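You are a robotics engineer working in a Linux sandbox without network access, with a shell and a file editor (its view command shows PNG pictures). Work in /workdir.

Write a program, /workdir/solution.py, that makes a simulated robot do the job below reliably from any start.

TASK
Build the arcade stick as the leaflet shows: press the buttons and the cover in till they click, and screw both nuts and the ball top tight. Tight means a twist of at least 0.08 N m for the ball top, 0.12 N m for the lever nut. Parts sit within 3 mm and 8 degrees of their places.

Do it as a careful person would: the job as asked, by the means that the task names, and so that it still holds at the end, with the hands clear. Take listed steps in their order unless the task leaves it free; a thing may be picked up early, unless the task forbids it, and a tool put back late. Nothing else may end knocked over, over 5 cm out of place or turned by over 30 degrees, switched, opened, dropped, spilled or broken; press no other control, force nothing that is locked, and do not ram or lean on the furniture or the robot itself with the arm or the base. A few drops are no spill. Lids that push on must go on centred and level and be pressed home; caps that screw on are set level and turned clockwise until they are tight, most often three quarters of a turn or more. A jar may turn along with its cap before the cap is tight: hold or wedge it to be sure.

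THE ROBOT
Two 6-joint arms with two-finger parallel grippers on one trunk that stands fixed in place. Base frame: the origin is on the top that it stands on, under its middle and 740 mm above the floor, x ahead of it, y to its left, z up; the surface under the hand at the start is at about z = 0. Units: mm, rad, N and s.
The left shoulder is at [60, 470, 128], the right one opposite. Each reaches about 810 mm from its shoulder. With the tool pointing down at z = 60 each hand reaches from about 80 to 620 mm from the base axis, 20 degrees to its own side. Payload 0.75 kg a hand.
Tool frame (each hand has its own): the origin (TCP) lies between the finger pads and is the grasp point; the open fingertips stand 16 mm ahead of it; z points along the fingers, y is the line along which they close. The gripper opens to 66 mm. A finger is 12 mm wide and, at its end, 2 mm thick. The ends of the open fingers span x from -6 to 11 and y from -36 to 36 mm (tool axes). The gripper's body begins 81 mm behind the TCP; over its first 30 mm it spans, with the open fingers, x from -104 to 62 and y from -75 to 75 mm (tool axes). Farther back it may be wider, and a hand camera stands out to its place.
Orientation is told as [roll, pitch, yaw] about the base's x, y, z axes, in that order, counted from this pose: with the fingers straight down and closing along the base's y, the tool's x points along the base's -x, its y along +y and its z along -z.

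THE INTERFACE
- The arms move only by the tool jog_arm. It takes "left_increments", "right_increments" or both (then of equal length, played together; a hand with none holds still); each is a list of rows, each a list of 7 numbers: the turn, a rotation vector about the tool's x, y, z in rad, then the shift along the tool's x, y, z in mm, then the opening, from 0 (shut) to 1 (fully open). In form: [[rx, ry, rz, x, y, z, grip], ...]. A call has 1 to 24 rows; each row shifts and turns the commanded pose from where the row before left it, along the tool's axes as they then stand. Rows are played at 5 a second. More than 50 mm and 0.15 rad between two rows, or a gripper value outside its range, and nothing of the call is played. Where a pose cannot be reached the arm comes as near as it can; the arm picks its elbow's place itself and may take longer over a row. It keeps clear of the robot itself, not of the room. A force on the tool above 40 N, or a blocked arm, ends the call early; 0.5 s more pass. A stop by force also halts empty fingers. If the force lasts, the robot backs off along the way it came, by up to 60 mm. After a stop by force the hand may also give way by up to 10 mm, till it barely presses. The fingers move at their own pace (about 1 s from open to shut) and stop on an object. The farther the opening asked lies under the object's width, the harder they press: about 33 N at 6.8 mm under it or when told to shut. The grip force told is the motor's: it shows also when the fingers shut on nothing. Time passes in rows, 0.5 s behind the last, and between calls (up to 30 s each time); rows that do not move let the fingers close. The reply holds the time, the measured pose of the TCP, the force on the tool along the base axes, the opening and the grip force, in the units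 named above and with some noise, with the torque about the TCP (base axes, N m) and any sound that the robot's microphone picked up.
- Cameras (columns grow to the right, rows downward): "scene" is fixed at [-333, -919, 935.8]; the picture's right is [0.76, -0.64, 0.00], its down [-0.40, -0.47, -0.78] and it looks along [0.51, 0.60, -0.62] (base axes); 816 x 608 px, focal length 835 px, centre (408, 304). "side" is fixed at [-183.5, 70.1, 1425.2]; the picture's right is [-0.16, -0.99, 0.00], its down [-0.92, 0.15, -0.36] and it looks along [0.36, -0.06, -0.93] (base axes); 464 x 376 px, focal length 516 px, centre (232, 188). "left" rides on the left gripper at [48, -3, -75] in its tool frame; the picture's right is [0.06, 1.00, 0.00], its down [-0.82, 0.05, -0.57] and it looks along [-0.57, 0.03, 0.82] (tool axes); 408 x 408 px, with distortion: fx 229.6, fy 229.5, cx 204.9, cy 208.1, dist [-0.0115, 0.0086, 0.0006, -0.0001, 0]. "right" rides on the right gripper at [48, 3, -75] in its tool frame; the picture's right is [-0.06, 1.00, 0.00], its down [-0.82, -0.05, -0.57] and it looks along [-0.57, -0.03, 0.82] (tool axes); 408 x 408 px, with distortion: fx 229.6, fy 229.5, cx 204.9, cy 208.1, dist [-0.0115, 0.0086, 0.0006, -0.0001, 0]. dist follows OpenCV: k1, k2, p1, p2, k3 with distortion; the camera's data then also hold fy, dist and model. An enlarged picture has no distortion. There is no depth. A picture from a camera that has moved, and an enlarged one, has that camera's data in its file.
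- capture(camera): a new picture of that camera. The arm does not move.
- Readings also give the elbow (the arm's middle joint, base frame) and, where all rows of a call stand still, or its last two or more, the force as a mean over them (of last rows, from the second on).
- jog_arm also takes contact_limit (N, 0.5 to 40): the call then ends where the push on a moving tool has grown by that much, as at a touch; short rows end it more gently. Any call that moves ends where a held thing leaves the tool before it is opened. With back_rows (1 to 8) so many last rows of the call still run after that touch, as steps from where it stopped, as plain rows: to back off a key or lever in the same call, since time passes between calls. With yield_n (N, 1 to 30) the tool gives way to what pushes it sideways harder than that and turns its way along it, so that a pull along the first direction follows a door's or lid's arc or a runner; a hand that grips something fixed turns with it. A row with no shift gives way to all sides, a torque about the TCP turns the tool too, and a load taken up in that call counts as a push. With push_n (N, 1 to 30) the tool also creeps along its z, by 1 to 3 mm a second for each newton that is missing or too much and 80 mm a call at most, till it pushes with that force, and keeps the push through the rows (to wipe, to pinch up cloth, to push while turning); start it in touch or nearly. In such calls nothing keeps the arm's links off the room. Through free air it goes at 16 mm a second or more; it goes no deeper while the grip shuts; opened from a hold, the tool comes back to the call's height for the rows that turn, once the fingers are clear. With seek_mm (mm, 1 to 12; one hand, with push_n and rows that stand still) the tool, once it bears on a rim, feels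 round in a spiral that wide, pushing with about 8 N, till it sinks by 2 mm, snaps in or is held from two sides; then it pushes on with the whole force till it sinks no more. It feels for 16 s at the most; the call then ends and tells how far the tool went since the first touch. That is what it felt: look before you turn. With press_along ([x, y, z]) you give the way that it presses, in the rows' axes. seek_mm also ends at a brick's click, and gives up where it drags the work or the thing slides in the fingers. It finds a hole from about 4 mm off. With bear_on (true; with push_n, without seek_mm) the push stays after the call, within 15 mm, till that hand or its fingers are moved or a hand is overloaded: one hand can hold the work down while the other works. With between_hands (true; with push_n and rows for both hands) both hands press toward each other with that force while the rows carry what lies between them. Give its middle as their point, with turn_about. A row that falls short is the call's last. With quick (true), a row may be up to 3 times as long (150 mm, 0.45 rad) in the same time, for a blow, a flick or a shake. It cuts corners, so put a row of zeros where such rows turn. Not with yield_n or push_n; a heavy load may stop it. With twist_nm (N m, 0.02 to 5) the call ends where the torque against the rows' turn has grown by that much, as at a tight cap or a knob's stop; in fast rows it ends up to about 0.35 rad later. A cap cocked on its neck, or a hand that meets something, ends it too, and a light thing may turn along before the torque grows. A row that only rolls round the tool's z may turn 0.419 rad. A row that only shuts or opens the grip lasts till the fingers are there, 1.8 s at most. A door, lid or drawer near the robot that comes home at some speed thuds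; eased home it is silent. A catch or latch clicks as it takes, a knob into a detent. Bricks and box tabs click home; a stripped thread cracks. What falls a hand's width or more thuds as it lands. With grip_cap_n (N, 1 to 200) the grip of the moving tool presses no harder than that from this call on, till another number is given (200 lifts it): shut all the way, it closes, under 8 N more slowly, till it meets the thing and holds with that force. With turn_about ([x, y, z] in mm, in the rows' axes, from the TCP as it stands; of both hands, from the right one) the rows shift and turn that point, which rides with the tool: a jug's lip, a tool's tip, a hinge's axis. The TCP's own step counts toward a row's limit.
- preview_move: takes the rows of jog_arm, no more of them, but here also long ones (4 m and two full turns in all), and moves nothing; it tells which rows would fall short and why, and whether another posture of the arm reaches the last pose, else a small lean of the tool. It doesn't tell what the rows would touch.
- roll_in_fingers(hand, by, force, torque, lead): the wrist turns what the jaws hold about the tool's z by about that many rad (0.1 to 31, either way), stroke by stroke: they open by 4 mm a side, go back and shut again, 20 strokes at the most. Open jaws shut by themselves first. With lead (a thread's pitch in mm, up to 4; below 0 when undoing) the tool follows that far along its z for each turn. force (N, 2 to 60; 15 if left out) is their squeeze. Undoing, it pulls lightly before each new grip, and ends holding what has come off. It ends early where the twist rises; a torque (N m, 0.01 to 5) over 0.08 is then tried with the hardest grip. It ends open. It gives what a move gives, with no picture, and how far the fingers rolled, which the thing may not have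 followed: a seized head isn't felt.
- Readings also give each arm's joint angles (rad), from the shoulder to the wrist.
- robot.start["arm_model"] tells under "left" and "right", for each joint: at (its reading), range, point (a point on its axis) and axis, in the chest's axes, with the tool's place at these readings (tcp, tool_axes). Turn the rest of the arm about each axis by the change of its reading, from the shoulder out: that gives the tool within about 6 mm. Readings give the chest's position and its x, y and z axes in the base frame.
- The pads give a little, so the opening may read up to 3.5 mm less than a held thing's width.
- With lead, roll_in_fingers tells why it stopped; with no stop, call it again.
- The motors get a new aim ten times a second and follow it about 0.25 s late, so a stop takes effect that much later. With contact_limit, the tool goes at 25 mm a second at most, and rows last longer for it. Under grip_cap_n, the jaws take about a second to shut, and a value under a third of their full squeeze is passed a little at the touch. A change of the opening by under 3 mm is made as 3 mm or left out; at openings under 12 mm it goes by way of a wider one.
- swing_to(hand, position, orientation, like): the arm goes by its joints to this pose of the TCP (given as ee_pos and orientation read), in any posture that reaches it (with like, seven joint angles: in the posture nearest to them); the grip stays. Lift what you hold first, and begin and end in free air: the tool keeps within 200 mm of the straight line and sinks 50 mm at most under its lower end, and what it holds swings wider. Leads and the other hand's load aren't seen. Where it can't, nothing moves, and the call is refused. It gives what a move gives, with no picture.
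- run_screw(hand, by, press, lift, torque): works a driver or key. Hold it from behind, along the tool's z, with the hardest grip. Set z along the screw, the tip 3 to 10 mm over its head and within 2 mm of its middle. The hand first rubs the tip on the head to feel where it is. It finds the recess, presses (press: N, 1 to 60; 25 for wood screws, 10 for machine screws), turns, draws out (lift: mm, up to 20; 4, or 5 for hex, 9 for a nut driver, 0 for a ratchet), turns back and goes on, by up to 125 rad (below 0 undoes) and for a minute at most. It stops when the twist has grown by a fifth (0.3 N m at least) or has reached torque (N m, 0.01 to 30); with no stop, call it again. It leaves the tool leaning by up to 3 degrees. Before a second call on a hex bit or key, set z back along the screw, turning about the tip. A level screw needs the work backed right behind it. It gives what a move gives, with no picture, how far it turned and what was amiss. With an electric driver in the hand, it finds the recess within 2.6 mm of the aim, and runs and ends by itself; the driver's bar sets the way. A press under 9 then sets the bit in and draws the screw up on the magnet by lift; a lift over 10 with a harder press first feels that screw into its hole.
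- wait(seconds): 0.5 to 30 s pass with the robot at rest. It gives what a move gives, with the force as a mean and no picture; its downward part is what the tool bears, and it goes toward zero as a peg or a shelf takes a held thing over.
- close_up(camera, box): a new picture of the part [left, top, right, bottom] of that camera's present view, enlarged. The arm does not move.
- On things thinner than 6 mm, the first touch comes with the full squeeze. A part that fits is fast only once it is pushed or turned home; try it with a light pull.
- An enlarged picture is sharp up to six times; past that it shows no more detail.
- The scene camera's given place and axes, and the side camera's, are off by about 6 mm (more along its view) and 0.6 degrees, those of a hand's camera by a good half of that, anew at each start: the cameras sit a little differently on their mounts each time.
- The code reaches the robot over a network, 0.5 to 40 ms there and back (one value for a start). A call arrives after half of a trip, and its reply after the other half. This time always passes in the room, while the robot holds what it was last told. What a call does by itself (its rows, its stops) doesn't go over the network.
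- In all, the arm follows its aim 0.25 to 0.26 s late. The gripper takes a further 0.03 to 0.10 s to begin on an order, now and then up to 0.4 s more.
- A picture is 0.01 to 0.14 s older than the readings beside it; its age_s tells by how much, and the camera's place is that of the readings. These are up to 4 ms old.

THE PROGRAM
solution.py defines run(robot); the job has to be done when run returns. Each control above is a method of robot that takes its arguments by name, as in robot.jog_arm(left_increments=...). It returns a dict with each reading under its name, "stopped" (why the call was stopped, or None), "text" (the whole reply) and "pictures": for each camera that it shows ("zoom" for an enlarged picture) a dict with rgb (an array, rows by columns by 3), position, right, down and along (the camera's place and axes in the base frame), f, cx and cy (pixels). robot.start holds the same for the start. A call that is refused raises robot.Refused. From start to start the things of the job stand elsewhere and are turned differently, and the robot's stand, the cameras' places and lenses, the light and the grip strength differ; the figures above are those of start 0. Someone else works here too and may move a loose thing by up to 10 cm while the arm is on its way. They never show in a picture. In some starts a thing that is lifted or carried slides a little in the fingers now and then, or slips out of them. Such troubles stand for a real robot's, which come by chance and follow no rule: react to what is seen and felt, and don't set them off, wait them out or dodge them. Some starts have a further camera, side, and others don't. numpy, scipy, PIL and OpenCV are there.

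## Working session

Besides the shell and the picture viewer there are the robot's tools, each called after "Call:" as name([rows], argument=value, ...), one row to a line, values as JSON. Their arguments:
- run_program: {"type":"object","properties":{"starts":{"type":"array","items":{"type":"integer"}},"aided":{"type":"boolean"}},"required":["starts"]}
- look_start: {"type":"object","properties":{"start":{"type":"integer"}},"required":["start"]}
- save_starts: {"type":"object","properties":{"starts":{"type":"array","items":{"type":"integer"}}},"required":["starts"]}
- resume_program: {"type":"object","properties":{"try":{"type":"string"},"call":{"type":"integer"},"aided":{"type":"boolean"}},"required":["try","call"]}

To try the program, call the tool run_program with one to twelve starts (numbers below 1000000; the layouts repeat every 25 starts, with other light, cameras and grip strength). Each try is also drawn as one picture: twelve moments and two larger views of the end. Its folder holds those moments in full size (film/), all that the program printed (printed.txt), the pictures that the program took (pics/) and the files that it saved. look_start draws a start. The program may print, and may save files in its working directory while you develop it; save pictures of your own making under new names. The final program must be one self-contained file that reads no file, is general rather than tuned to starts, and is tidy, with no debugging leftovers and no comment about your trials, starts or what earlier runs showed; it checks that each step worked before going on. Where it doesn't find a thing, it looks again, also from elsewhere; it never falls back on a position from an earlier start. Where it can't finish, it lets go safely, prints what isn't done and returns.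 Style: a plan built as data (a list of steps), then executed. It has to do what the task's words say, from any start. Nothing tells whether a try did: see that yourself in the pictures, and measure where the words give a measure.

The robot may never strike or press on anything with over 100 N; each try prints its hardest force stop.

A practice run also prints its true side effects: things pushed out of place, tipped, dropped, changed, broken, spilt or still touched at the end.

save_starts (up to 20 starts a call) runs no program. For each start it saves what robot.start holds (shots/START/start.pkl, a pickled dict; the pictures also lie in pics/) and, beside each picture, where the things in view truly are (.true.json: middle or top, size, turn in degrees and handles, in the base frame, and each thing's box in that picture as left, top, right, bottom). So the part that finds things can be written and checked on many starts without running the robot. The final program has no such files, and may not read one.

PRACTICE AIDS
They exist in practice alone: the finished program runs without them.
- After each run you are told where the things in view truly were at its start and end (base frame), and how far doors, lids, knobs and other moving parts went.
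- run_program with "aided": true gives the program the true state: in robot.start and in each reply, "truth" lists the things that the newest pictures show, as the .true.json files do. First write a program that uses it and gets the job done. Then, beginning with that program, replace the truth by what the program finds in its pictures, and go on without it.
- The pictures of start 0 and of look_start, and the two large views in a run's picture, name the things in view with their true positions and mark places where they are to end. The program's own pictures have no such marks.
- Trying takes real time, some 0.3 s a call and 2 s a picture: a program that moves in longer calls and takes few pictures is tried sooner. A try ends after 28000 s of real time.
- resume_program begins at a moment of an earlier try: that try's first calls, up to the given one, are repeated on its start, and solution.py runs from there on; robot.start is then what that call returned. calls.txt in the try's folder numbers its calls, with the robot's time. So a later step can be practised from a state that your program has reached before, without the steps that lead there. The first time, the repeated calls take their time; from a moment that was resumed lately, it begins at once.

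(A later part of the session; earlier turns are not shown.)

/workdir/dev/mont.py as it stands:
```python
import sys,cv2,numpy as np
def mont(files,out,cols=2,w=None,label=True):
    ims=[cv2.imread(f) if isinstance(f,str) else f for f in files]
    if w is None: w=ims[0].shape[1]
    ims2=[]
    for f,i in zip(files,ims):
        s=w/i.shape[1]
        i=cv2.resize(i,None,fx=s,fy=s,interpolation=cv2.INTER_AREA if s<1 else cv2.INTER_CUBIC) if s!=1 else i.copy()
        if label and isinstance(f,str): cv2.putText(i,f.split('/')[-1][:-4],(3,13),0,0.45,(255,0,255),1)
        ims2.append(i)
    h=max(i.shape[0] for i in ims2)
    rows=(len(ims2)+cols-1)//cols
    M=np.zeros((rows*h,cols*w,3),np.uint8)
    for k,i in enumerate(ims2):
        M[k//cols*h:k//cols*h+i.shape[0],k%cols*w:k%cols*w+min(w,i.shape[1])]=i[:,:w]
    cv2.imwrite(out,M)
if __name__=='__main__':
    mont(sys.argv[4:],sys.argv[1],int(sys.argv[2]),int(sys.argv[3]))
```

```bash
cd /workdir; cat src/e_room.py; cat runs/044_start196/calls.txt | awk 'NR>1' | tail -5; ls runs/044_start196 runs/044_start176; wc -l runs/044_start176/calls.txt; tail -5 runs/044_start176/calls.txt; cat runs/044_start176/printed.txt
```

```text
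# ---------------------------------------------------------------- the room

BENCH_AREA = np.array([-30.0, -640.0, 700.0, 660.0])
CASE_AREA = level(270, 0, CASE_HEIGHT, -90 * DEG)
TRAY_FLOOR, RIM_HEIGHT, RIM_WIDTH = 4.0, 12.3, 3.2
TRAY_SIZES = {1: np.array([272.6, 232.5]), -1: np.array([272.6, 210.8])}
LEAFLET_FOOT = Prism(190, 420, 0, 6)
LEAFLET_SHEET = pose(turn((0, 25 * DEG, 0)), (-95, 0, 0)), [Prism(60, 420, 0, 300, 0, 30)]
UNDER_THE_MAT = Prism(4000, 4000, -100, -8)
ROBOT_SOLIDS = [cylinder(104, 0, 75), Prism(80, 110, 0, 170, 20), cylinder(70, 0, 1500)] + [
    solid for y in (470, -470) for solid in (Prism(204, 204, 0, 22, 55, 60, y), cylinder(135, 0, 165, 60, y))]


@dataclass
class Tray:
    pose: np.ndarray
    size: np.ndarray

    @cached_property
    def solids(self):
        (wide, deep), thick, high = self.size + 1, RIM_WIDTH + 1, RIM_HEIGHT + 0.5
        return [Prism(wide, deep, -20, -4)] + [
            solid for k in (-0.5, 0.5) for solid in (Prism(thick, deep, 0, high, 0, k * (wide - thick)),
                                                     Prism(wide, thick, 0, high, 0, 0, k * (deep - thick)))]

    def moved(self, x, y, spin):
        return Tray(self.pose @ level(x, y, 0, spin / self.size[0]), self.size)

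    def rim(self):
        """Rows of point, tangent and contrast along both edges of the rim's bright top."""
        rows, signs = [], np.array([(1, 1), (-1, 1), (-1, -1), (1, -1), (1, 1)])
        for inset, contrast in ((0, DARKER), (RIM_WIDTH, LIGHTER)):
            corners = carry(self.pose, np.c_[signs * (self.size / 2 - inset), np.full(5, RIM_HEIGHT)])
            rows += [with_contrast(np.c_[np.linspace(a, b, 50)[2:-2], np.tile(unit(b - a), (46, 1))], contrast)
                     for a, b in zip(corners, corners[1:])]
        return np.vstack(rows)

    def fitted(self, views):
        """The tray, moved so that its rim lies where the pictures show it."""
        def misses(values):
            points = self.moved(*values).rim()[:, :3]
            return np.concatenate([values / 5] + [
                ((view.pixels(carry(inverse(view.pose), points[shown])) - goals) * pull).sum(1)
                for view, shown, goals, pull in found])

        values = np.zeros(3)
        for reach in (7, 4, 2.5, 1.5):
            rows, found = self.moved(*values).rim(), []
            for view in views:
                into, scale = inverse(view.pose), 0.85 * view.focal[0] / view.pose[2, 3]
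                shown = view.shows(carry(into, rows[:, :3])) & (length(carry(into, rows[:, :3])) < 500)
                if shown.sum() > 10:
                    pixels, normals = edge_pixels(view, rows[shown], into)
                    offsets, trust = find_edges(view, pixels, normals, rows[shown, 6:], reach * scale)
                    pull = normals * trust[:, None] * 2 / scale / reach
                    found.append((view, shown, pixels + offsets[:, None] * normals, pull))
            values = least_squares(misses, values, loss="cauchy", xtol=1e-3, ftol=1e-3).x
        return self.moved(*values)


def find_on_mat(mat, xs, ys, size, area):
    """The pose of the rectangle of this size, its middle within an area, that best explains a gap in the mat."""
    half = int(length(np.array(size)) / 4) + 8
    x, y = np.meshgrid(*[2.0 * np.arange(-half, half + 1)] * 2)
    inside = np.outer((ys > area[1]) & (ys < area[3]), (xs > area[0]) & (xs < area[2]))
    best = []
    for yaw in np.arange(-20, 20.1, 0.5) * DEG:
        apart = Prism(*size, -99, 99).distance(carry(level(0, 0, 0, -yaw), np.dstack([x, y, 0 * x])))
        kernel = np.float32(apart * np.exp(-0.5 * (apart / 4) ** 2))
        _, score, _, (i, j) = cv2.minMaxLoc(cv2.filter2D(mat, -1, kernel, borderType=cv2.BORDER_CONSTANT) * inside)
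        best.append((score, xs[i], ys[j], 0, yaw))
    return level(*max(best)[1:])


class Room:
    """What stands on and round the bench."""

    def __init__(self):
        self.case = CASE_AREA
        self.trays = []
        self.leaflet = None
        self.walls = []
        self.loose = []
        self.fitted = []    # their poses are given on the case
        self.tones = {kind: np.array(kind.tones) for kind in KINDS}

    def map_furniture(self, views):
        """Finds the trays, the leaflet and the walls where no picture shows the green mat."""
        xs, ys = np.arange(-60, 780, 2.0), np.arange(-700, 720, 2.0)
        green = np.full((len(ys), len(xs)), -9, np.float32)
        for view in (view for view in views if view.dist.any()):
            pixels, known = flatten(view, inverse(view.pose), xs, ys)
            green = np.maximum(green, np.where(known > 0, view.sample(view.tones, pixels) @ np.float32([0, -0.25, 1]), -9))
        low, high = np.percentile(green[green > -9], (15, 75))
        mat = np.float32(np.clip(2 * (green - low) / (high - low) - 1, -0.7, 0.7) * (green > -9))
        for side, size in TRAY_SIZES.items():
            rough = find_on_mat(mat, xs, ys, size + 4, (200, side * 300 - 110, 400, side * 300 + 110))
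            self.trays.append(Tray(rough, size).fitted(views))
        self.leaflet = find_on_mat(mat, xs, ys, (LEAFLET_FOOT.wide, LEAFLET_FOOT.deep), (480, -130, 680, 130))
        far, left = xs[np.cumsum(mat[np.abs(np.abs(ys) - 400) < 100].sum(0) * (xs > 550)).argmax()], \
            ys[np.cumsum(mat[:, np.abs(xs - 400) < 200].sum(1) * (ys > 480)).argmax()]
        self.walls = [Prism(400, 4000, 0, 2000, 0, far + 200), Prism(4000, 400, 0, 2000, 0, 0, left + 200)]

    def place_case(self, seen):
        self.case = level(*seen[:2, 3], CASE_HEIGHT, yaw_of(seen))

    def floor(self, place):
        on_tray = any(tray.solids[0].distance(carry(inverse(tray.pose), (*place[:2], -10))) < -2 for tray in self.trays)
        return TRAY_FLOOR if on_tray else 0.0

    def top(self, place):
        """The height of what a part would lie on at a place."""
        on_case = CASE_BODY.distance(carry(inverse(self.case), (*place[:2], CASE_HEIGHT / 2))) < 0
        return CASE_HEIGHT if on_case else self.floor(place)

    def parts(self, kind):
        return [thing for thing in self.loose if thing.kind is kind]

    def surplus(self):
        """The loose things of those kinds of which the map holds more than there are."""
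        kinds = [thing.kind for thing in self.loose + self.fitted]
        return [thing for thing in self.loose if kinds.count(thing.kind) > thing.kind.count]

    def on_case(self):
        return [(thing.pose, thing.kind.form.solids) for thing in self.fitted]

    def furniture(self):
        bodies = [(np.eye(4), ROBOT_SOLIDS + self.walls), (np.eye(4), [UNDER_THE_MAT]), (self.case, CASE_SOLIDS)]
        if self.leaflet is not None:
            bodies += [(self.leaflet, [LEAFLET_FOOT]), (self.leaflet @ LEAFLET_SHEET[0], LEAFLET_SHEET[1])]
        return bodies + [(self.case @ place, solids) for place, solids in self.on_case()]

    def obstacles(self, apart_from=None):
        return (self.furniture() + [(tray.pose, tray.solids) for tray in self.trays]
                + [(thing.pose, thing.kind.form.solids) for thing in self.loose if thing is not apart_from])

    def depth_of(self, form, place):
        """How deep a part at a pose would stick in the bench, or in the case away from its openings."""
        points = carry(place, form.skin)
        on_case = carry(inverse(self.case), points)
        in_case = np.minimum(-CASE_BODY.distance(on_case), distance_to(OPENINGS, on_case * (1, 1, 0)))
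        return max(-points[:, 2].min(), in_case.max())

    def in_sight(self, eye, place):
        ray = place + np.arange(0, 300, 3.0)[:, None] * unit(eye - place)
        return clearance(self.furniture(), ray[ray[:, 2] < eye[2]], 0.0) > 0

    def add(self, view, things):
        """Enters sightings of standing parts in the map; of two at one place the surer one stays."""
        for thing in things:
            thing.pose = level(*thing.place[:2], self.floor(thing.place), yaw_of(thing.pose))
            thing.sure = thing.kind is not BALL or thing.place[2] > 0   # a ball off the trays has rolled
            if self.in_sight(view.pose[:3, 3], thing.place + UP * min(thing.kind.form.height, 30)) and self.enter(thing):
                face = carry(inverse(view.pose) @ thing.pose, thing.kind.form.face)
                self.tones[thing.kind] = np.median(view.sample(view.tones, view.pixels(face)), axis=0)

    def enter(self, thing):
        rivals = [other for other in self.loose if thing.shades(other.middle) or other.shades(thing.middle)]
        if any(other.merit >= thing.merit for other in rivals):
            return False
        self.loose = [other for other in self.loose if other not in rivals] + [thing]
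        return True

    def kind_at(self, views, form, place):
        """The kind of this form whose colour the pictures show best at a pose."""
        tones = []
        for view in views:
            points = carry(inverse(view.pose) @ place, form.skin)
            tones += list(view.sample(view.tones, view.pixels(0.8 * points + 0.2 * points.mean(0))))
        alike = [kind for kind in KINDS if kind.form is form]
        return max(alike, key=lambda kind: resemblance(tones, np.array(kind.tones)).sum())

    def strays(self, view, kind):
        """Places where a picture shows the colour of a kind that no known part accounts for."""
        wanted, into, view = self.tones[kind], inverse(view.pose), copy(view)
        view.free = view.free.copy()
        for thing, frame in [(thing, into) for thing in self.loose] + [(thing, into @ self.case) for thing in self.fitted]:
            points = carry(frame @ thing.pose, thing.kind.form.skin)
            if resemblance(self.tones[thing.kind], wanted) > 0.05 and points[:, 2].min() > 20:
                view.cover(points[cv2.convexHull(np.float32(points[:, :2] / points[:, 2:]), returnPoints=False)[:, 0]],
                           2 * view.focal[0] / points[:, 2].min())
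        eye = view.pose[:3, 3]
        rays = view.rays(colour_patches(view, wanted, kind.form.radius * view.focal[0] / eye[2]))
        return [place for place in self.landing(eye, rays, min(kind.form.radius, 14)) if self.in_sight(eye, place)]

    def landing(self, eye, rays, height):
        """Where rays come to a height over the case or the bench; those that miss the bench are left out."""
        high, low = (eye + rays * (z + height - eye[2]) / np.minimum(rays[:, 2:], -1e-3) for z in (CASE_HEIGHT, 0))
        places = np.where(CASE_BODY.distance(carry(inverse(self.case), high - UP * (height + 25)))[:, None] < 0, high, low)
        return places[((places[:, :2] > BENCH_AREA[:2]) & (places[:, :2] < BENCH_AREA[2:])).all(1)]

    def clutter(self, view, form):
        """Places where a picture shows edges on what should be bare mat, tray or case; the largest heaps first."""
        eye = view.pose[:3, 3]
        points = self.landing(eye, view.rays(edge_spots(view, len(view.rgb) // 100)), 0)
        on_case = points[:, 2] > CASE_HEIGHT / 2
        points = np.r_[points[~on_case], points[on_case][plain_top(carry(inverse(self.case), points[on_case]))]]
        points = points[length(points - eye) < 1.5 * eye[2]]
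        upward = (eye - points) / (eye - points)[:, 2:]
        sights = points[:, None] + np.r_[7:80:4, 80:eye[2] - CASE_HEIGHT:15][:, None] * upward[:, None]
        bare = np.ones(len(points), bool)
        for place, solids in self.obstacles():
            bare[bare] = distance_to(solids, carry(inverse(place), sights[bare])).min(1) > 6.5
        points, places = (points + upward * form.middle[2])[bare], []
        while len(points) > 5:
            near = length(points[:, None] - points) < form.extent + 5
            heap = near[near.sum(1).argmax()]
            places += [points[heap].mean(0)] * bool(heap.sum() > 5)
            points = points[~heap]
        return places

    def leads(self, views, kind):
        """Places where pictures show what may be a fallen part of a kind, the likeliest first."""
        telling = 0.4 if kind in (LEVER, DISC) else 1.2     # grey is the colour of much else
        hints = [(place, weight / rank) for view in views
                 for weight, places in ((1.0, self.clutter(view, kind.form)), (telling, self.strays(view, kind)))
                 for rank, place in enumerate(places[:2], 1)]
        return sorted((place for place, _ in hints),
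                      key=lambda place: -sum(weight for other, weight in hints if length(place - other) < 20))


def clearance(bodies, points, margins):
    """How far, up to 25 mm, points keep from the bodies beyond their margins."""
    margins = np.broadcast_to(margins, len(points))
    least = 25.0
    for place, solids in bodies:
        local = carry(inverse(place), points)
        near = ((local[:, 2] - margins < max(solid.high for solid in solids) + least)
                & (np.hypot(local[:, 0], local[:, 1]) - margins < max(solid.extent for solid in solids) + least))
        if near.any():
            least = min(least, (distance_to(solids, local[near]) - margins[near]).min())
    return least
1046 2024.0 s jog_arm
1047 2026.3 s jog_arm
1048 2027.3 s swing_to
1049 2032.8 s jog_arm
1050 2034.5 s jog_arm
runs/044_start176:
pics
printed.txt
solution.py

runs/044_start196:
calls.txt
film
film.png
pics
printed.txt
solution.pywc: runs/044_start176/calls.txt: No such file or directory
tail: cannot open 'runs/044_start176/calls.txt' for reading: No such file or directory
```

```bash
cd /workdir; ls runs/044_start196/pics | grep png | wc -l; awk '$2>1150' runs/044_start196/calls.txt | awk '{printf "%s:%s:%s ", $1, int($2), substr($4,1,2)}' | fold -w 220 | head -40; ls runs/044_start196/pics | grep png | tail -140 | tr '\n' ' '
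```

```text
287
632:1150:ca 633:1153:jo 634:1153:ca 635:1155:jo 636:1155:ca 637:1157:jo 638:1159:jo 639:1161:jo 640:1163:jo 641:1165:jo 642:1168:jo 643:1169:sw 644:1171:jo 645:1171:ca 646:1171:cl 647:1173:sw 648:1179:jo 649:1179:cl 650:
1181:jo 651:1182:cl 652:1184:jo 653:1185:jo 654:1185:cl 655:1188:jo 656:1189:sw 657:1194:jo 658:1194:cl 659:1195:ca 660:1197:jo 661:1197:ca 662:1200:jo 663:1204:jo 664:1205:jo 665:1207:jo 666:1208:jo 667:1211:jo 668:1211
:sw 669:1213:jo 670:1214:ca 671:1214:cl 672:1215:sw 673:1220:jo 674:1220:ca 675:1222:jo 676:1224:jo 677:1225:jo 678:1230:jo 679:1232:jo 680:1237:jo 681:1239:jo 682:1245:jo 683:1247:jo 684:1252:jo 685:1254:jo 686:1260:jo 
687:1262:jo 688:1268:jo 689:1270:jo 690:1276:jo 691:1278:jo 692:1283:jo 693:1285:jo 694:1291:jo 695:1293:jo 696:1298:jo 697:1300:jo 698:1302:jo 699:1304:jo 700:1305:jo 701:1307:jo 702:1308:jo 703:1309:jo 704:1310:jo 705:
1311:jo 706:1312:jo 707:1313:jo 708:1314:jo 709:1315:jo 710:1317:jo 711:1319:jo 712:1321:sw 713:1326:jo 714:1330:jo 715:1330:cl 716:1332:jo 717:1332:cl 718:1335:jo 719:1336:jo 720:1336:cl 721:1339:jo 722:1340:jo 723:1342
:jo 724:1343:sw 725:1347:jo 726:1348:cl 727:1350:sw 728:1352:jo 729:1352:cl 730:1353:sw 731:1357:jo 732:1357:cl 733:1358:sw 734:1363:jo 735:1365:jo 736:1365:cl 737:1376:sw 738:1380:jo 739:1381:sw 740:1387:jo 741:1387:cl 
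742:1389:jo 743:1389:cl 744:1392:jo 745:1393:jo 746:1393:cl 747:1395:jo 748:1397:sw 749:1401:jo 750:1401:cl 751:1401:ca 752:1404:jo 753:1404:ca 754:1406:jo 755:1410:jo 756:1412:jo 757:1414:jo 758:1416:jo 759:1417:jo 760:
1419:jo 761:1420:sw 762:1425:jo 763:1429:jo 764:1430:sw 765:1433:jo 766:1433:cl 767:1435:sw 768:1439:jo 769:1439:cl 770:1440:sw 771:1446:jo 772:1448:jo 773:1448:cl 774:1449:sw 775:1454:jo 776:1459:jo 777:1459:cl 778:1469
:sw 779:1474:jo 780:1476:jo 781:1476:pr 782:1477:sw 783:1481:jo 784:1481:cl 785:1484:jo 786:1484:cl 787:1486:jo 788:1488:jo 789:1488:cl 790:1490:jo 791:1492:sw 792:1496:jo 793:1496:cl 794:1496:ca 795:1498:jo 796:1500:jo 
797:1501:sw 798:1503:jo 799:1504:sw 800:1507:jo 801:1508:jo 802:1509:sw 803:1515:jo 804:1517:jo 805:1518:sw 806:1521:jo 807:1521:cl 808:1523:sw 809:1527:jo 810:1527:cl 811:1528:sw 812:1533:jo 813:1533:cl 814:1534:sw 815:
1540:jo 816:1544:jo 817:1544:cl 818:1561:sw 819:1566:jo 820:1566:pr 821:1567:sw 822:1571:jo 823:1572:cl 824:1574:jo 825:1574:cl 826:1577:jo 827:1578:jo 828:1578:cl 829:1581:jo 830:1581:jo 831:1582:sw 832:1586:jo 833:1587
:sw 834:1591:jo 835:1591:cl 836:1593:sw 837:1596:jo 838:1597:cl 839:1598:sw 840:1603:jo 841:1603:cl 842:1604:sw 843:1610:jo 844:1614:jo 845:1614:cl 846:1630:sw 847:1635:jo 848:1635:pr 849:1636:sw 850:1640:jo 851:1641:cl 
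852:1643:jo 853:1643:cl 854:1646:jo 855:1647:jo 856:1648:cl 857:1650:jo 858:1651:jo 859:1652:sw 860:1656:jo 861:1657:sw 862:1660:jo 863:1660:cl 864:1663:sw 865:1666:jo 866:1666:cl 867:1667:sw 868:1672:jo 869:1672:cl 870:
1673:sw 871:1679:jo 872:1683:jo 873:1683:cl 874:1694:sw 875:1699:jo 876:1699:pr 877:1700:sw 878:1704:jo 879:1704:cl 880:1706:jo 881:1707:cl 882:1709:jo 883:1711:jo 884:1712:jo 885:1712:cl 886:1715:jo 887:1716:jo 888:1717
:sw 889:1721:jo 890:1722:sw 891:1725:jo 892:1725:cl 893:1727:sw 894:1731:jo 895:1731:cl 896:1732:sw 897:1737:jo 898:1737:cl 899:1738:sw 900:1744:jo 901:1748:jo 902:1748:cl 903:1758:sw 904:1763:jo 905:1763:pr 906:1764:sw 
907:1768:jo 908:1768:cl 909:1771:jo 910:1771:cl 911:1773:jo 912:1775:jo 913:1776:cl 914:1778:jo 915:1780:sw 916:1783:jo 917:1783:cl 918:1783:ca 919:1786:jo 920:1786:ca 921:1788:jo 922:1789:ca 923:1791:jo 924:1791:ca 925:
1793:jo 926:1797:jo 927:1799:jo 928:1801:jo 929:1803:jo 930:1804:jo 931:1806:jo 932:1807:sw 933:1809:jo 934:1809:ca 935:1809:cl 936:1811:sw 937:1813:jo 938:1813:ca 939:1815:jo 940:1817:jo 941:1818:jo 942:1823:jo 943:1825
:jo 944:1826:jo 945:1828:jo 946:1830:jo 947:1832:jo 948:1834:jo 949:1836:jo 950:1837:jo 951:1839:jo 952:1840:sw 953:1846:jo 954:1851:jo 955:1853:jo 956:1854:ca 957:1854:cl 958:1855:sw 959:1861:jo 960:1865:jo 961:1866:ca 
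962:1868:jo 963:1870:jo 964:1870:jo 965:1876:jo 966:1877:jo 967:1879:jo 968:1880:jo 969:1882:jo 970:1884:jo 971:1885:jo 972:1886:jo 973:1888:jo 974:1890:jo 975:1892:jo 976:1894:jo 977:1895:jo 978:1897:jo 979:1899:jo 980:
1900:jo 981:1902:jo 982:1904:jo 983:1905:jo 984:1908:jo 985:1909:jo 986:1911:jo 987:1913:jo 988:1915:jo 989:1917:jo 990:1918:jo 991:1920:jo 992:1921:jo 993:1923:jo 994:1925:jo 995:1926:jo 996:1927:jo 997:1929:jo 998:1931
:jo 999:1932:sw 1000:1937:jo 1001:1943:jo 1002:1945:jo 1003:1945:ca 1004:1946:cl 1005:1947:sw 1006:1953:jo 1007:1957:jo 1008:1957:ca 1009:1959:jo 1010:1961:jo 1011:1962:jo 1012:1967:jo 1013:1969:jo 1014:1970:jo 1015:1971
:jo 1016:1973:jo 1017:1975:jo 1018:1976:jo 1019:1978:jo 1020:1980:jo 1021:1982:jo 1022:1984:jo 1023:1986:jo 1024:1987:jo 1025:1989:jo 1026:1991:jo 1027:1993:jo 1028:1995:jo 1029:1997:jo 1030:1999:jo 1031:2000:jo 1032:200
1:jo 1033:2003:jo 1034:2004:jo 1035:2007:jo 1036:2008:jo 1037:2010:jo 1038:2011:jo 1039:2013:jo 1040:2014:jo 1041:2016:jo 1042:2017:jo 1043:2019:jo 1044:2021:jo 1045:2022:jo 1046:2024:jo 1047:2026:jo 1048:2027:sw 1049:20
32:jo 1050:2034:jo 424_zoom.png 427_zoom.png 432_zoom.png 437_zoom.png 443_zoom.png 445_zoom.png 448_zoom.png 454_zoom.png 455_right.png 457_right.png 465_right.png 466_zoom.png 476_zoom.png 478_zoom.png 481_zoom.png 488_zoom.png 489_right.png 491_right.png 493_right.png 495_right.png 502_right.png 503_zoom.png 513_zoom.png 515_zoom.png 518_zoom.png 523_zoom.png 524_right.png 526_right.png 528_right.png 535_right.png 536_zoom.png 547_zoom.png 549_zoom.png 552_zoom.png 556_zoom.png 557_right.png 559_right.png 561_right.png 563_right.png 571_right.png 572_zoom.png 583_zoom.png 585_zoom.png 588_zoom.png 592_zoom.png 593_right.png 596_right.png 603_right.png 604_zoom.png 613_zoom.png 615_zoom.png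 618_zoom.png 622_zoom.png 623_right.png 625_right.png 627_right.png 635_right.png 636_zoom.png 648_zoom.png 650_zoom.png 653_zoom.png 658_zoom.png 661_zoom.png 666_zoom.png 669_zoom.png 674_zoom.png 676_zoom.png 680_zoom.png 685_zoom.png 686_left.png 688_left.png 690_left.png 699_left.png 700_zoom.png 703_zoom.png 705_zoom.png 708_zoom.png 713_zoom.png 714_left.png 716_left.png 725_left.png 726_zoom.png 729_left.png 772_zoom.png 774_zoom.png 777_zoom.png 783_zoom.png 786_zoom.png 789_zoom.png 793_zoom.png 798_zoom.png 800_zoom.png 803_zoom.png 808_zoom.png 809_right.png 811_right.png 824_zoom.png 827_zoom.png 831_zoom.png 835_zoom.png 843_zoom.png 845_zoom.png 848_zoom.png 852_zoom.png 853_right.png 866_zoom.png 869_zoom.png 872_zoom.png 876_zoom.png 883_zoom.png 885_zoom.png 888_zoom.png 895_zoom.png 898_zoom.png 901_zoom.png 905_zoom.png 911_zoom.png 913_zoom.png 917_zoom.png 924_zoom.png 927_zoom.png 930_zoom.png 934_zoom.png 940_zoom.png 942_zoom.png 946_zoom.png 953_zoom.png 957_zoom.png 960_zoom.png 964_zoom.png 970_zoom.png 972_zoom.png 975_zoom.png 979_zoom.png 980_right.png 982_right.png 984_right.png 986_right.png 996_right.png 997_zoom.png 
```

```bash
cd /workdir/runs/044_start196/pics; F=$(ls *.png | sort -n | awk -F_ '$1>=772 && $1<=905'); echo $F; python3 /workdir/dev/mont.py /tmp/m1.png 8 240 $F; F=$(ls *.png | sort -n | awk -F_ '$1>=960'); echo $F; python3 /workdir/dev/mont.py /tmp/m2.png 6 320 $F
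```

```text
772_zoom.png 774_zoom.png 777_zoom.png 783_zoom.png 786_zoom.png 789_zoom.png 793_zoom.png 798_zoom.png 800_zoom.png 803_zoom.png 808_zoom.png 809_right.png 811_right.png 824_zoom.png 827_zoom.png 831_zoom.png 835_zoom.png 843_zoom.png 845_zoom.png 848_zoom.png 852_zoom.png 853_right.png 866_zoom.png 869_zoom.png 872_zoom.png 876_zoom.png 883_zoom.png 885_zoom.png 888_zoom.png 895_zoom.png 898_zoom.png 901_zoom.png 905_zoom.png
960_zoom.png 964_zoom.png 970_zoom.png 972_zoom.png 975_zoom.png 979_zoom.png 980_right.png 982_right.png 984_right.png 986_right.png 996_right.png 997_zoom.png 1000_right.png 1019_right.png 1020_zoom.png 1024_right.png 1067_right.png 1068_zoom.png 1072_right.png
```

View /tmp/m1.png

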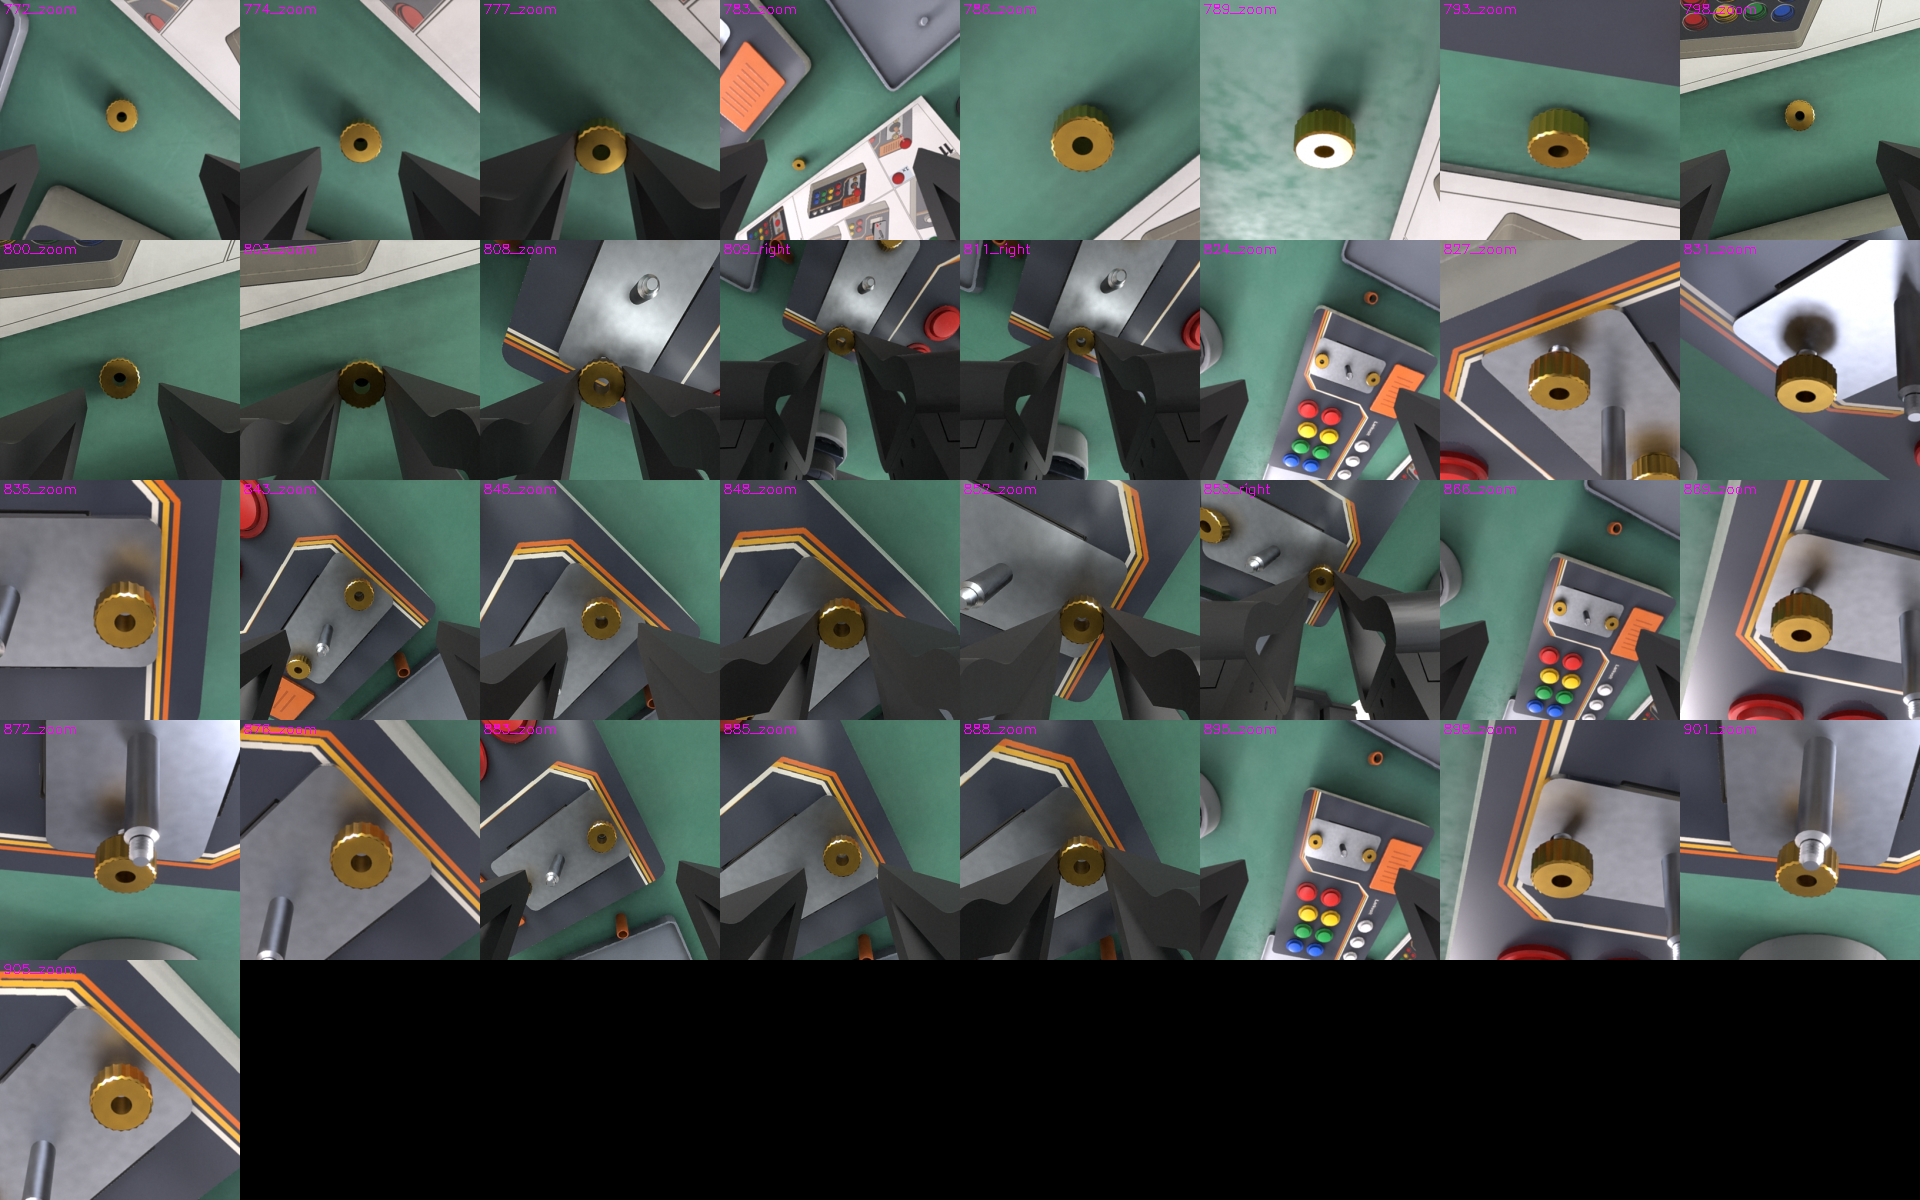

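View /tmp/m2.png

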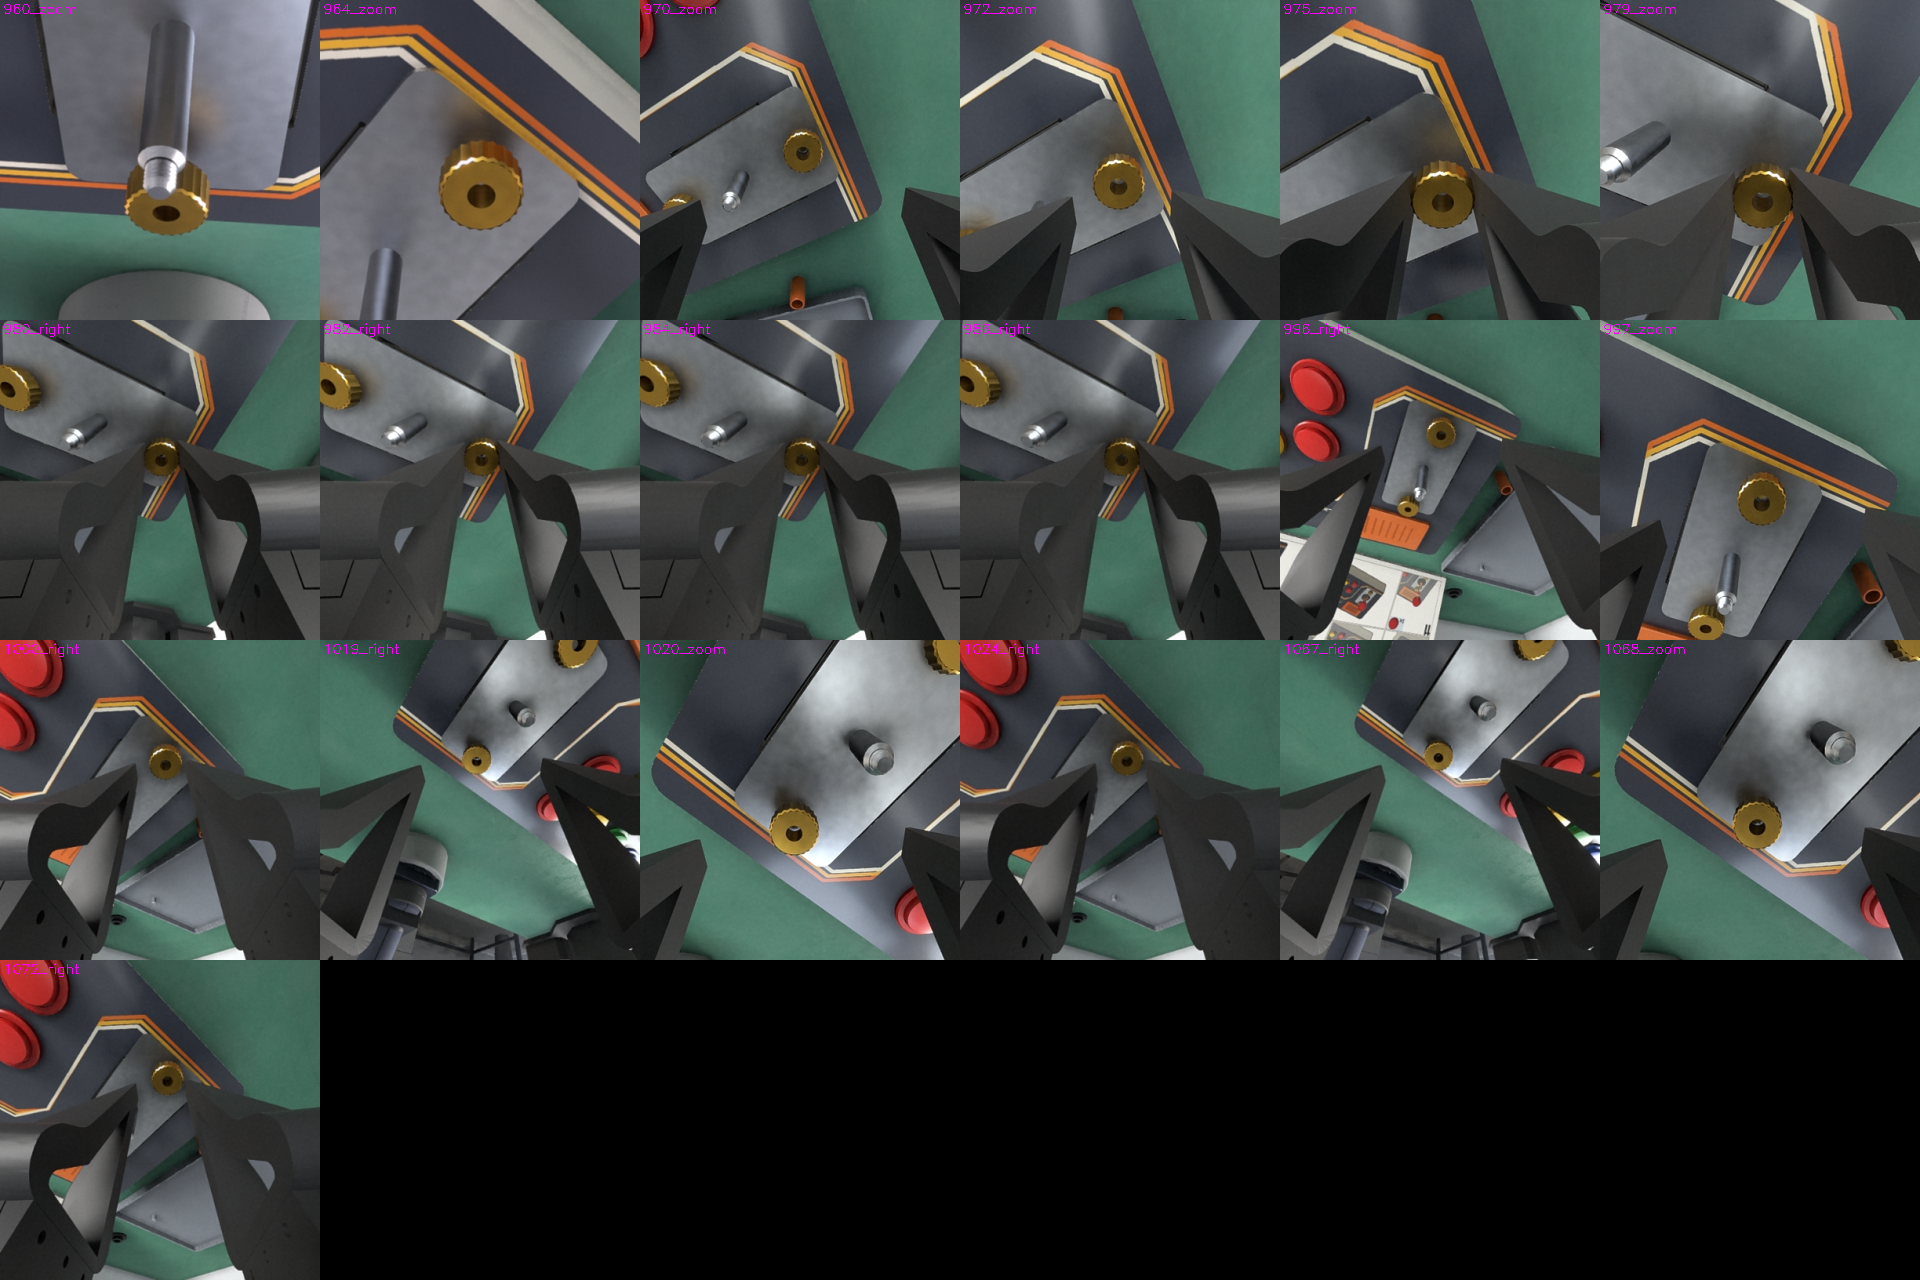

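```bash
cd /workdir; cat dev/off.py; cat dev/harness.py; sed -n '/def grasp(self, hand, thing, grip/,/def measure/p' src/g_skills.py; cat runs/044_start196/pics/811_right.json; awk '$1>=748 && $1<=762' runs/044_start196/calls.txt;  awk '$1>=936 && $1<=1000' runs/044_start196/calls.txt | tr '\n' ';'
```

```text
# offline access to checkpoints and pictures of a dev run
import sys, glob, json; sys.path.insert(0, '/workdir/dev')
exec(open('/workdir/dev/sol.py').read()); exec(open('/workdir/dev/harness.py').read())
from util import load, mont
def ck(run, n): return undump(f'/workdir/runs/{run}/ck_{n}.pkl')
def pics(run): return sorted(glob.glob(f'/workdir/runs/{run}/pics/*.png'), key=lambda f: int(f.split('/')[-1].split('_')[0]))
def pic_of(run, n):
    "the picture taken at harness call n (full runs)"
    calls = [l.split('] ', 1)[1].split()[:2] for l in open(f'/workdir/runs/{run}/trace.txt')]
    ns = [int(a) for a, b in calls if b in ('capture', 'close_up')]
    fs = [f for f in pics(run) if not f.split('/')[-1].startswith('000')]
    return load(fs[len(fs) - len(ns) + ns.index(n)][:-4])
def drawn(view, items):
    overlay(view, items, '/workdir/v/_o'); return cv2.imread('/workdir/v/_o.jpg')
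def vw(job, run, n, side, width=None):
    h=job.hands[side]; p=pic_of(run,n); h.joints=h.chain.solve(View(p).told@inverse(h.told_mount),h.joints)
    if width is None:
        import re
        for l in open(f'/workdir/runs/{run}/trace.txt'):
            w=l.split('] ',1)[1].split()
            if int(w[0])>n: break
            if w[2]==h.side: width=float(re.search(r' w=([\d.]+)',l)[1])
    h.width=width; return h.view_of(p)
def judged(view, rows, seen, reach=1.2, s=2):
    im = cv2.resize(view.rgb[:, :, ::-1], None, fx=s, fy=s, interpolation=cv2.INTER_CUBIC)
    px,nr=edge_pixels(view,rows,seen); off,tr=find_edges(view,px,nr,rows[:,6:],reach)
    for p,o,t in zip((px+.5)*s-.5,off,tr):
        cv2.circle(im,(int(p[0]+.5),int(p[1]+.5)),2,(0,255,0) if t>.15 and abs(o)<reach/2 else (0,0,255) if t>.15 else (255,128,0),-1)
    return im


import pickle, time, os, sys, traceback
np.set_printoptions(precision=2, suppress=True, linewidth=200)
class Counter:
    def __init__(self, robot, n=0):
        self._r, self.n, self.start, self.Refused = robot, n, robot.start, getattr(robot, 'Refused', Exception)
        self.trace = open('trace.txt', 'w')
    def __getattr__(self, name):
        f = getattr(self._r, name)
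        def call(**k):
            self.n += 1
            t0 = time.time(); r = f(**k); dt = time.time() - t0; gap = t0 - self.__dict__.get('last', t0); self.last = time.time()
            self.trace.write(f'[{gap:.1f}+{dt:.1f}s c={r.get("clock")}] ')
            if name == 'preview_move':
                self.trace.write(f"{self.n} {name} {r['text'][:150]!r}\n")
            elif name not in ('capture', 'close_up'):
                side = k.get('hand') or ('left' if 'left_increments' in k else 'right')
                t = r.get('text', '')
                extra = [l for l in t.split('\n') if l and not l.startswith(('left_', 'right_', 'clock', 'chest'))]
                self.trace.write(f"{self.n} {name} {side} rows={len(k.get(side + '_increments', []))} p={r[side + '_ee_pos']} F={r[side + '_force']} w={r[side + '_width']} g={r[side + '_finger_force']} stop={r['stopped']} {extra}\n")
            else:
                self.trace.write(f"{self.n} {name} {k}\n")
            self.trace.flush()
            return r
        return call
def _names():
    return {id(v): k for k, v in globals().items() if isinstance(v, (Kind, Form)) or (isinstance(v, type) and v.__module__ == Kind.__module__)} | {id(k.form): k.name for k in KINDS}
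def dump(obj, f):
    names = _names()
    class P(pickle.Pickler):
        def persistent_id(self, o): return 'ROBOT' if isinstance(o, Counter) else names.get(id(o))
    with open(f, 'wb') as o: P(o).dump(obj)
def undump(f, robot=None):
    forms = {k.name: k.form for k in KINDS}
    class U(pickle.Unpickler):
        def persistent_load(self, k): return robot if k == 'ROBOT' else forms.get(k) or globals()[k]
    return U(open(f, 'rb')).load()
def checkpoint(job, label=''):
    robot = job.hands[0].robot
    for h in job.hands: h.reply = {k: v for k, v in h.reply.items() if k != 'pictures'}
    dump(job, f'ck_{robot.n}.pkl'); label and print(f'[ck {robot.n}] {label}')
def restore(robot, name, n):
    robot = Counter(robot, n)
    return undump(f'/workdir/runs/{name}/ck_{n}.pkl', robot)
def overlay(view, items, name):
    s = 2
    im = cv2.resize(view.rgb[:, :, ::-1], None, fx=s, fy=s, interpolation=cv2.INTER_CUBIC)
    for rows, seen in items:
        for p in (view.pixels(carry(seen, rows[:, :3])) + .5) * s - .5:
            cv2.circle(im, (int(p[0] + .5), int(p[1] + .5)), 1, (255, 0, 255), -1)
    cv2.imwrite(name + '.jpg', im)
    def grasp(self, hand, thing, grip, on_part):
        """A way to take a part where it is, with what speaks against it."""
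        grasp, floor = Grasp(hand, thing, grip, on_part), self.room.floor(thing.middle)
        for lift in (0, 1.5, 3):
            grasp.on_part = inverse(thing.pose) @ raised(thing.pose @ on_part, lift)
            if (carry(grasp.tool, gripper_skin(grip.width + 7)[:, :3])[:, 2].min() > floor + 0.8
                    and fingers_clear(thing.kind.form, grasp.on_part, grip.width + 7)):
                break
        else:
            return grasp
        joints = hand.reach(grasp.tool)
        before = None if joints is None else hand.reach(grasp.tool @ shift(0, 0, -STANDOFF), joints)
        if before is None or abs(joints[5]) > 2.7:
            return grasp
        postures = [joints + t * (before - joints) for t in (0, 0.15, 0.3, 0.6, 1)]
        closing = 2 + min(self.gap(hand, [joints], grip.width + spare, apart_from=thing) for spare in (0, 6))
        for extra, spare in ((0, 12), (3, 7)):
            if grasp.cost > extra and closing > 2.5:
                opening = min(grip.width + spare, FULL_OPENING)
                cost = extra + shortfall(min(closing, self.gap(hand, postures, opening, apart_from=thing)))
                grasp.cost, grasp.opening = min((grasp.cost, grasp.opening), (cost, opening))
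        grasp.cost += 8 * sum(length((grasp.tool - other)[:3, 3]) < 12 and abs(grasp.tool[:3, 1] @ other[:3, 1]) > 0.9
                              for other in self.failed)
        grasp.cost += 0.4 * abs(joints[5]) + lift / 2
        grasp.postures = before, joints
        return grasp

    def grasps(self, hand, thing, lean=(0.0, 0.0)):
        """The few best ways for a hand to take a part with its fingers at a pitch and a sway."""
        found, distance = [], length((thing.middle - hand.chain.shoulder)[:2])
        for grip, on_part in holds_on(thing.kind.form, *lean):
            slant = lean_of(thing.pose @ on_part)
            if slant < 48 * DEG and distance < 620 + 200 * np.sin(slant):
                found.append(self.grasp(hand, thing, grip, on_part))
                found[-1].cost += max(np.abs(lean) @ LEAN_COST, 0.6 * slant * LEAN_COST[0])
        return sorted((grasp for grasp in found if grasp.cost < np.inf), key=lambda grasp: grasp.cost)[:4]

    def placing(self, hand, width, in_hand, seat, turns, heights, roll=0.0):
        """The best turn of a part on a seat, as a cost and the part's pose.

        in_hand is the part's pose in the tool's frame; the fingers have to be free at the two heights
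        over the seat, and on the way through a clockwise roll.
        """
        found = []
        inward = unit((self.room.case[:3, 3] - seat[:3, 3]) * (1, 1, 0))
        for yaw in turns:
            placed = seat @ level(0, 0, 0, yaw)
            tools = [raised(placed, height) @ inverse(in_hand) for height in heights]
            tools += [raised(placed @ level(0, 0, 0, -t * roll), heights[0]) @ inverse(in_hand)
                      for t in np.linspace(0, 1, int(roll / 0.4) + 1)[1:]]
            postures = [hand.reach(tools[0])]
            while postures[-1] is not None and len(postures) < len(tools):
                postures.append(hand.reach(tools[len(postures)], postures[-1]))
            if postures[-1] is not None and max(abs(joints[5]) for joints in postures) < 2.85:
                cost = shortfall(clearance(self.room.obstacles(), *hand.skin(postures, width + 6)) + 2)
                cost += 1.5 * (1 - tools[0][:3, 0] @ inward)
                cost += 0.2 * (abs(postures[0][5]) + abs(postures[0][5] - hand.joints[5]))
                found.append((cost, placed))
        return cheapest(found)

    def measure(self, hand, view, thing):
{"position": [223.4, 74.8, 159.3], "right": [0.5039, -0.8637, -0.0065], "down": [-0.7918, -0.4649, 0.396], "along": [-0.345, -0.1944, -0.9183], "f": 229.6, "cx": 204.9, "cy": 208.1, "fy": 229.5, "dist": [-0.0115, 0.0086, 0.0006, -0.0001, 0], "model": "radial", "age_s": 0.044}748 1397.1 s swing_to
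749 1401.1 s jog_arm
750 1401.4 s close_up
751 1401.9 s capture
752 1404.3 s jog_arm
753 1404.5 s capture
754 1406.8 s jog_arm
755 1410.7 s jog_arm
756 1412.6 s jog_arm
757 1414.5 s jog_arm
758 1416.4 s jog_arm
759 1417.5 s jog_arm
760 1419.0 s jog_arm
761 1420.0 s swing_to
762 1425.6 s jog_arm
936 1811.2 s swing_to;937 1813.3 s jog_arm;938 1813.5 s capture;939 1815.6 s jog_arm;940 1817.5 s jog_arm;941 1818.4 s jog_arm;942 1823.4 s jog_arm;943 1825.1 s jog_arm;944 1826.6 s jog_arm;945 1828.7 s jog_arm;946 1830.4 s jog_arm;947 1832.5 s jog_arm;948 1834.0 s jog_arm;949 1836.2 s jog_arm;950 1837.3 s jog_arm;951 1839.4 s jog_arm;952 1840.3 s swing_to;953 1846.1 s jog_arm;954 1851.6 s jog_arm;955 1853.9 s jog_arm;956 1854.1 s capture;957 1854.4 s close_up;958 1855.9 s swing_to;959 1861.6 s jog_arm;960 1865.8 s jog_arm;961 1866.0 s capture;962 1868.1 s jog_arm;963 1870.0 s jog_arm;964 1870.9 s jog_arm;965 1876.0 s jog_arm;966 1877.7 s jog_arm;967 1879.2 s jog_arm;968 1880.5 s jog_arm;969 1882.0 s jog_arm;970 1884.1 s jog_arm;971 1885.6 s jog_arm;972 1886.9 s jog_arm;973 1888.4 s jog_arm;974 1890.5 s jog_arm;975 1892.0 s jog_arm;976 1894.1 s jog_arm;977 1895.6 s jog_arm;978 1897.7 s jog_arm;979 1899.2 s jog_arm;980 1900.6 s jog_arm;981 1902.1 s jog_arm;982 1904.2 s jog_arm;983 1905.9 s jog_arm;984 1908.0 s jog_arm;985 1909.7 s jog_arm;986 1911.8 s jog_arm;987 1913.3 s jog_arm;988 1915.4 s jog_arm;989 1917.0 s jog_arm;990 1918.7 s jog_arm;991 1920.1 s jog_arm;992 1921.5 s jog_arm;993 1923.0 s jog_arm;994 1925.1 s jog_arm;995 1926.6 s jog_arm;996 1927.9 s jog_arm;997 1929.0 s jog_arm;998 1931.1 s jog_arm;999 1932.0 s swing_to;1000 1937.7 s jog_arm;
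```

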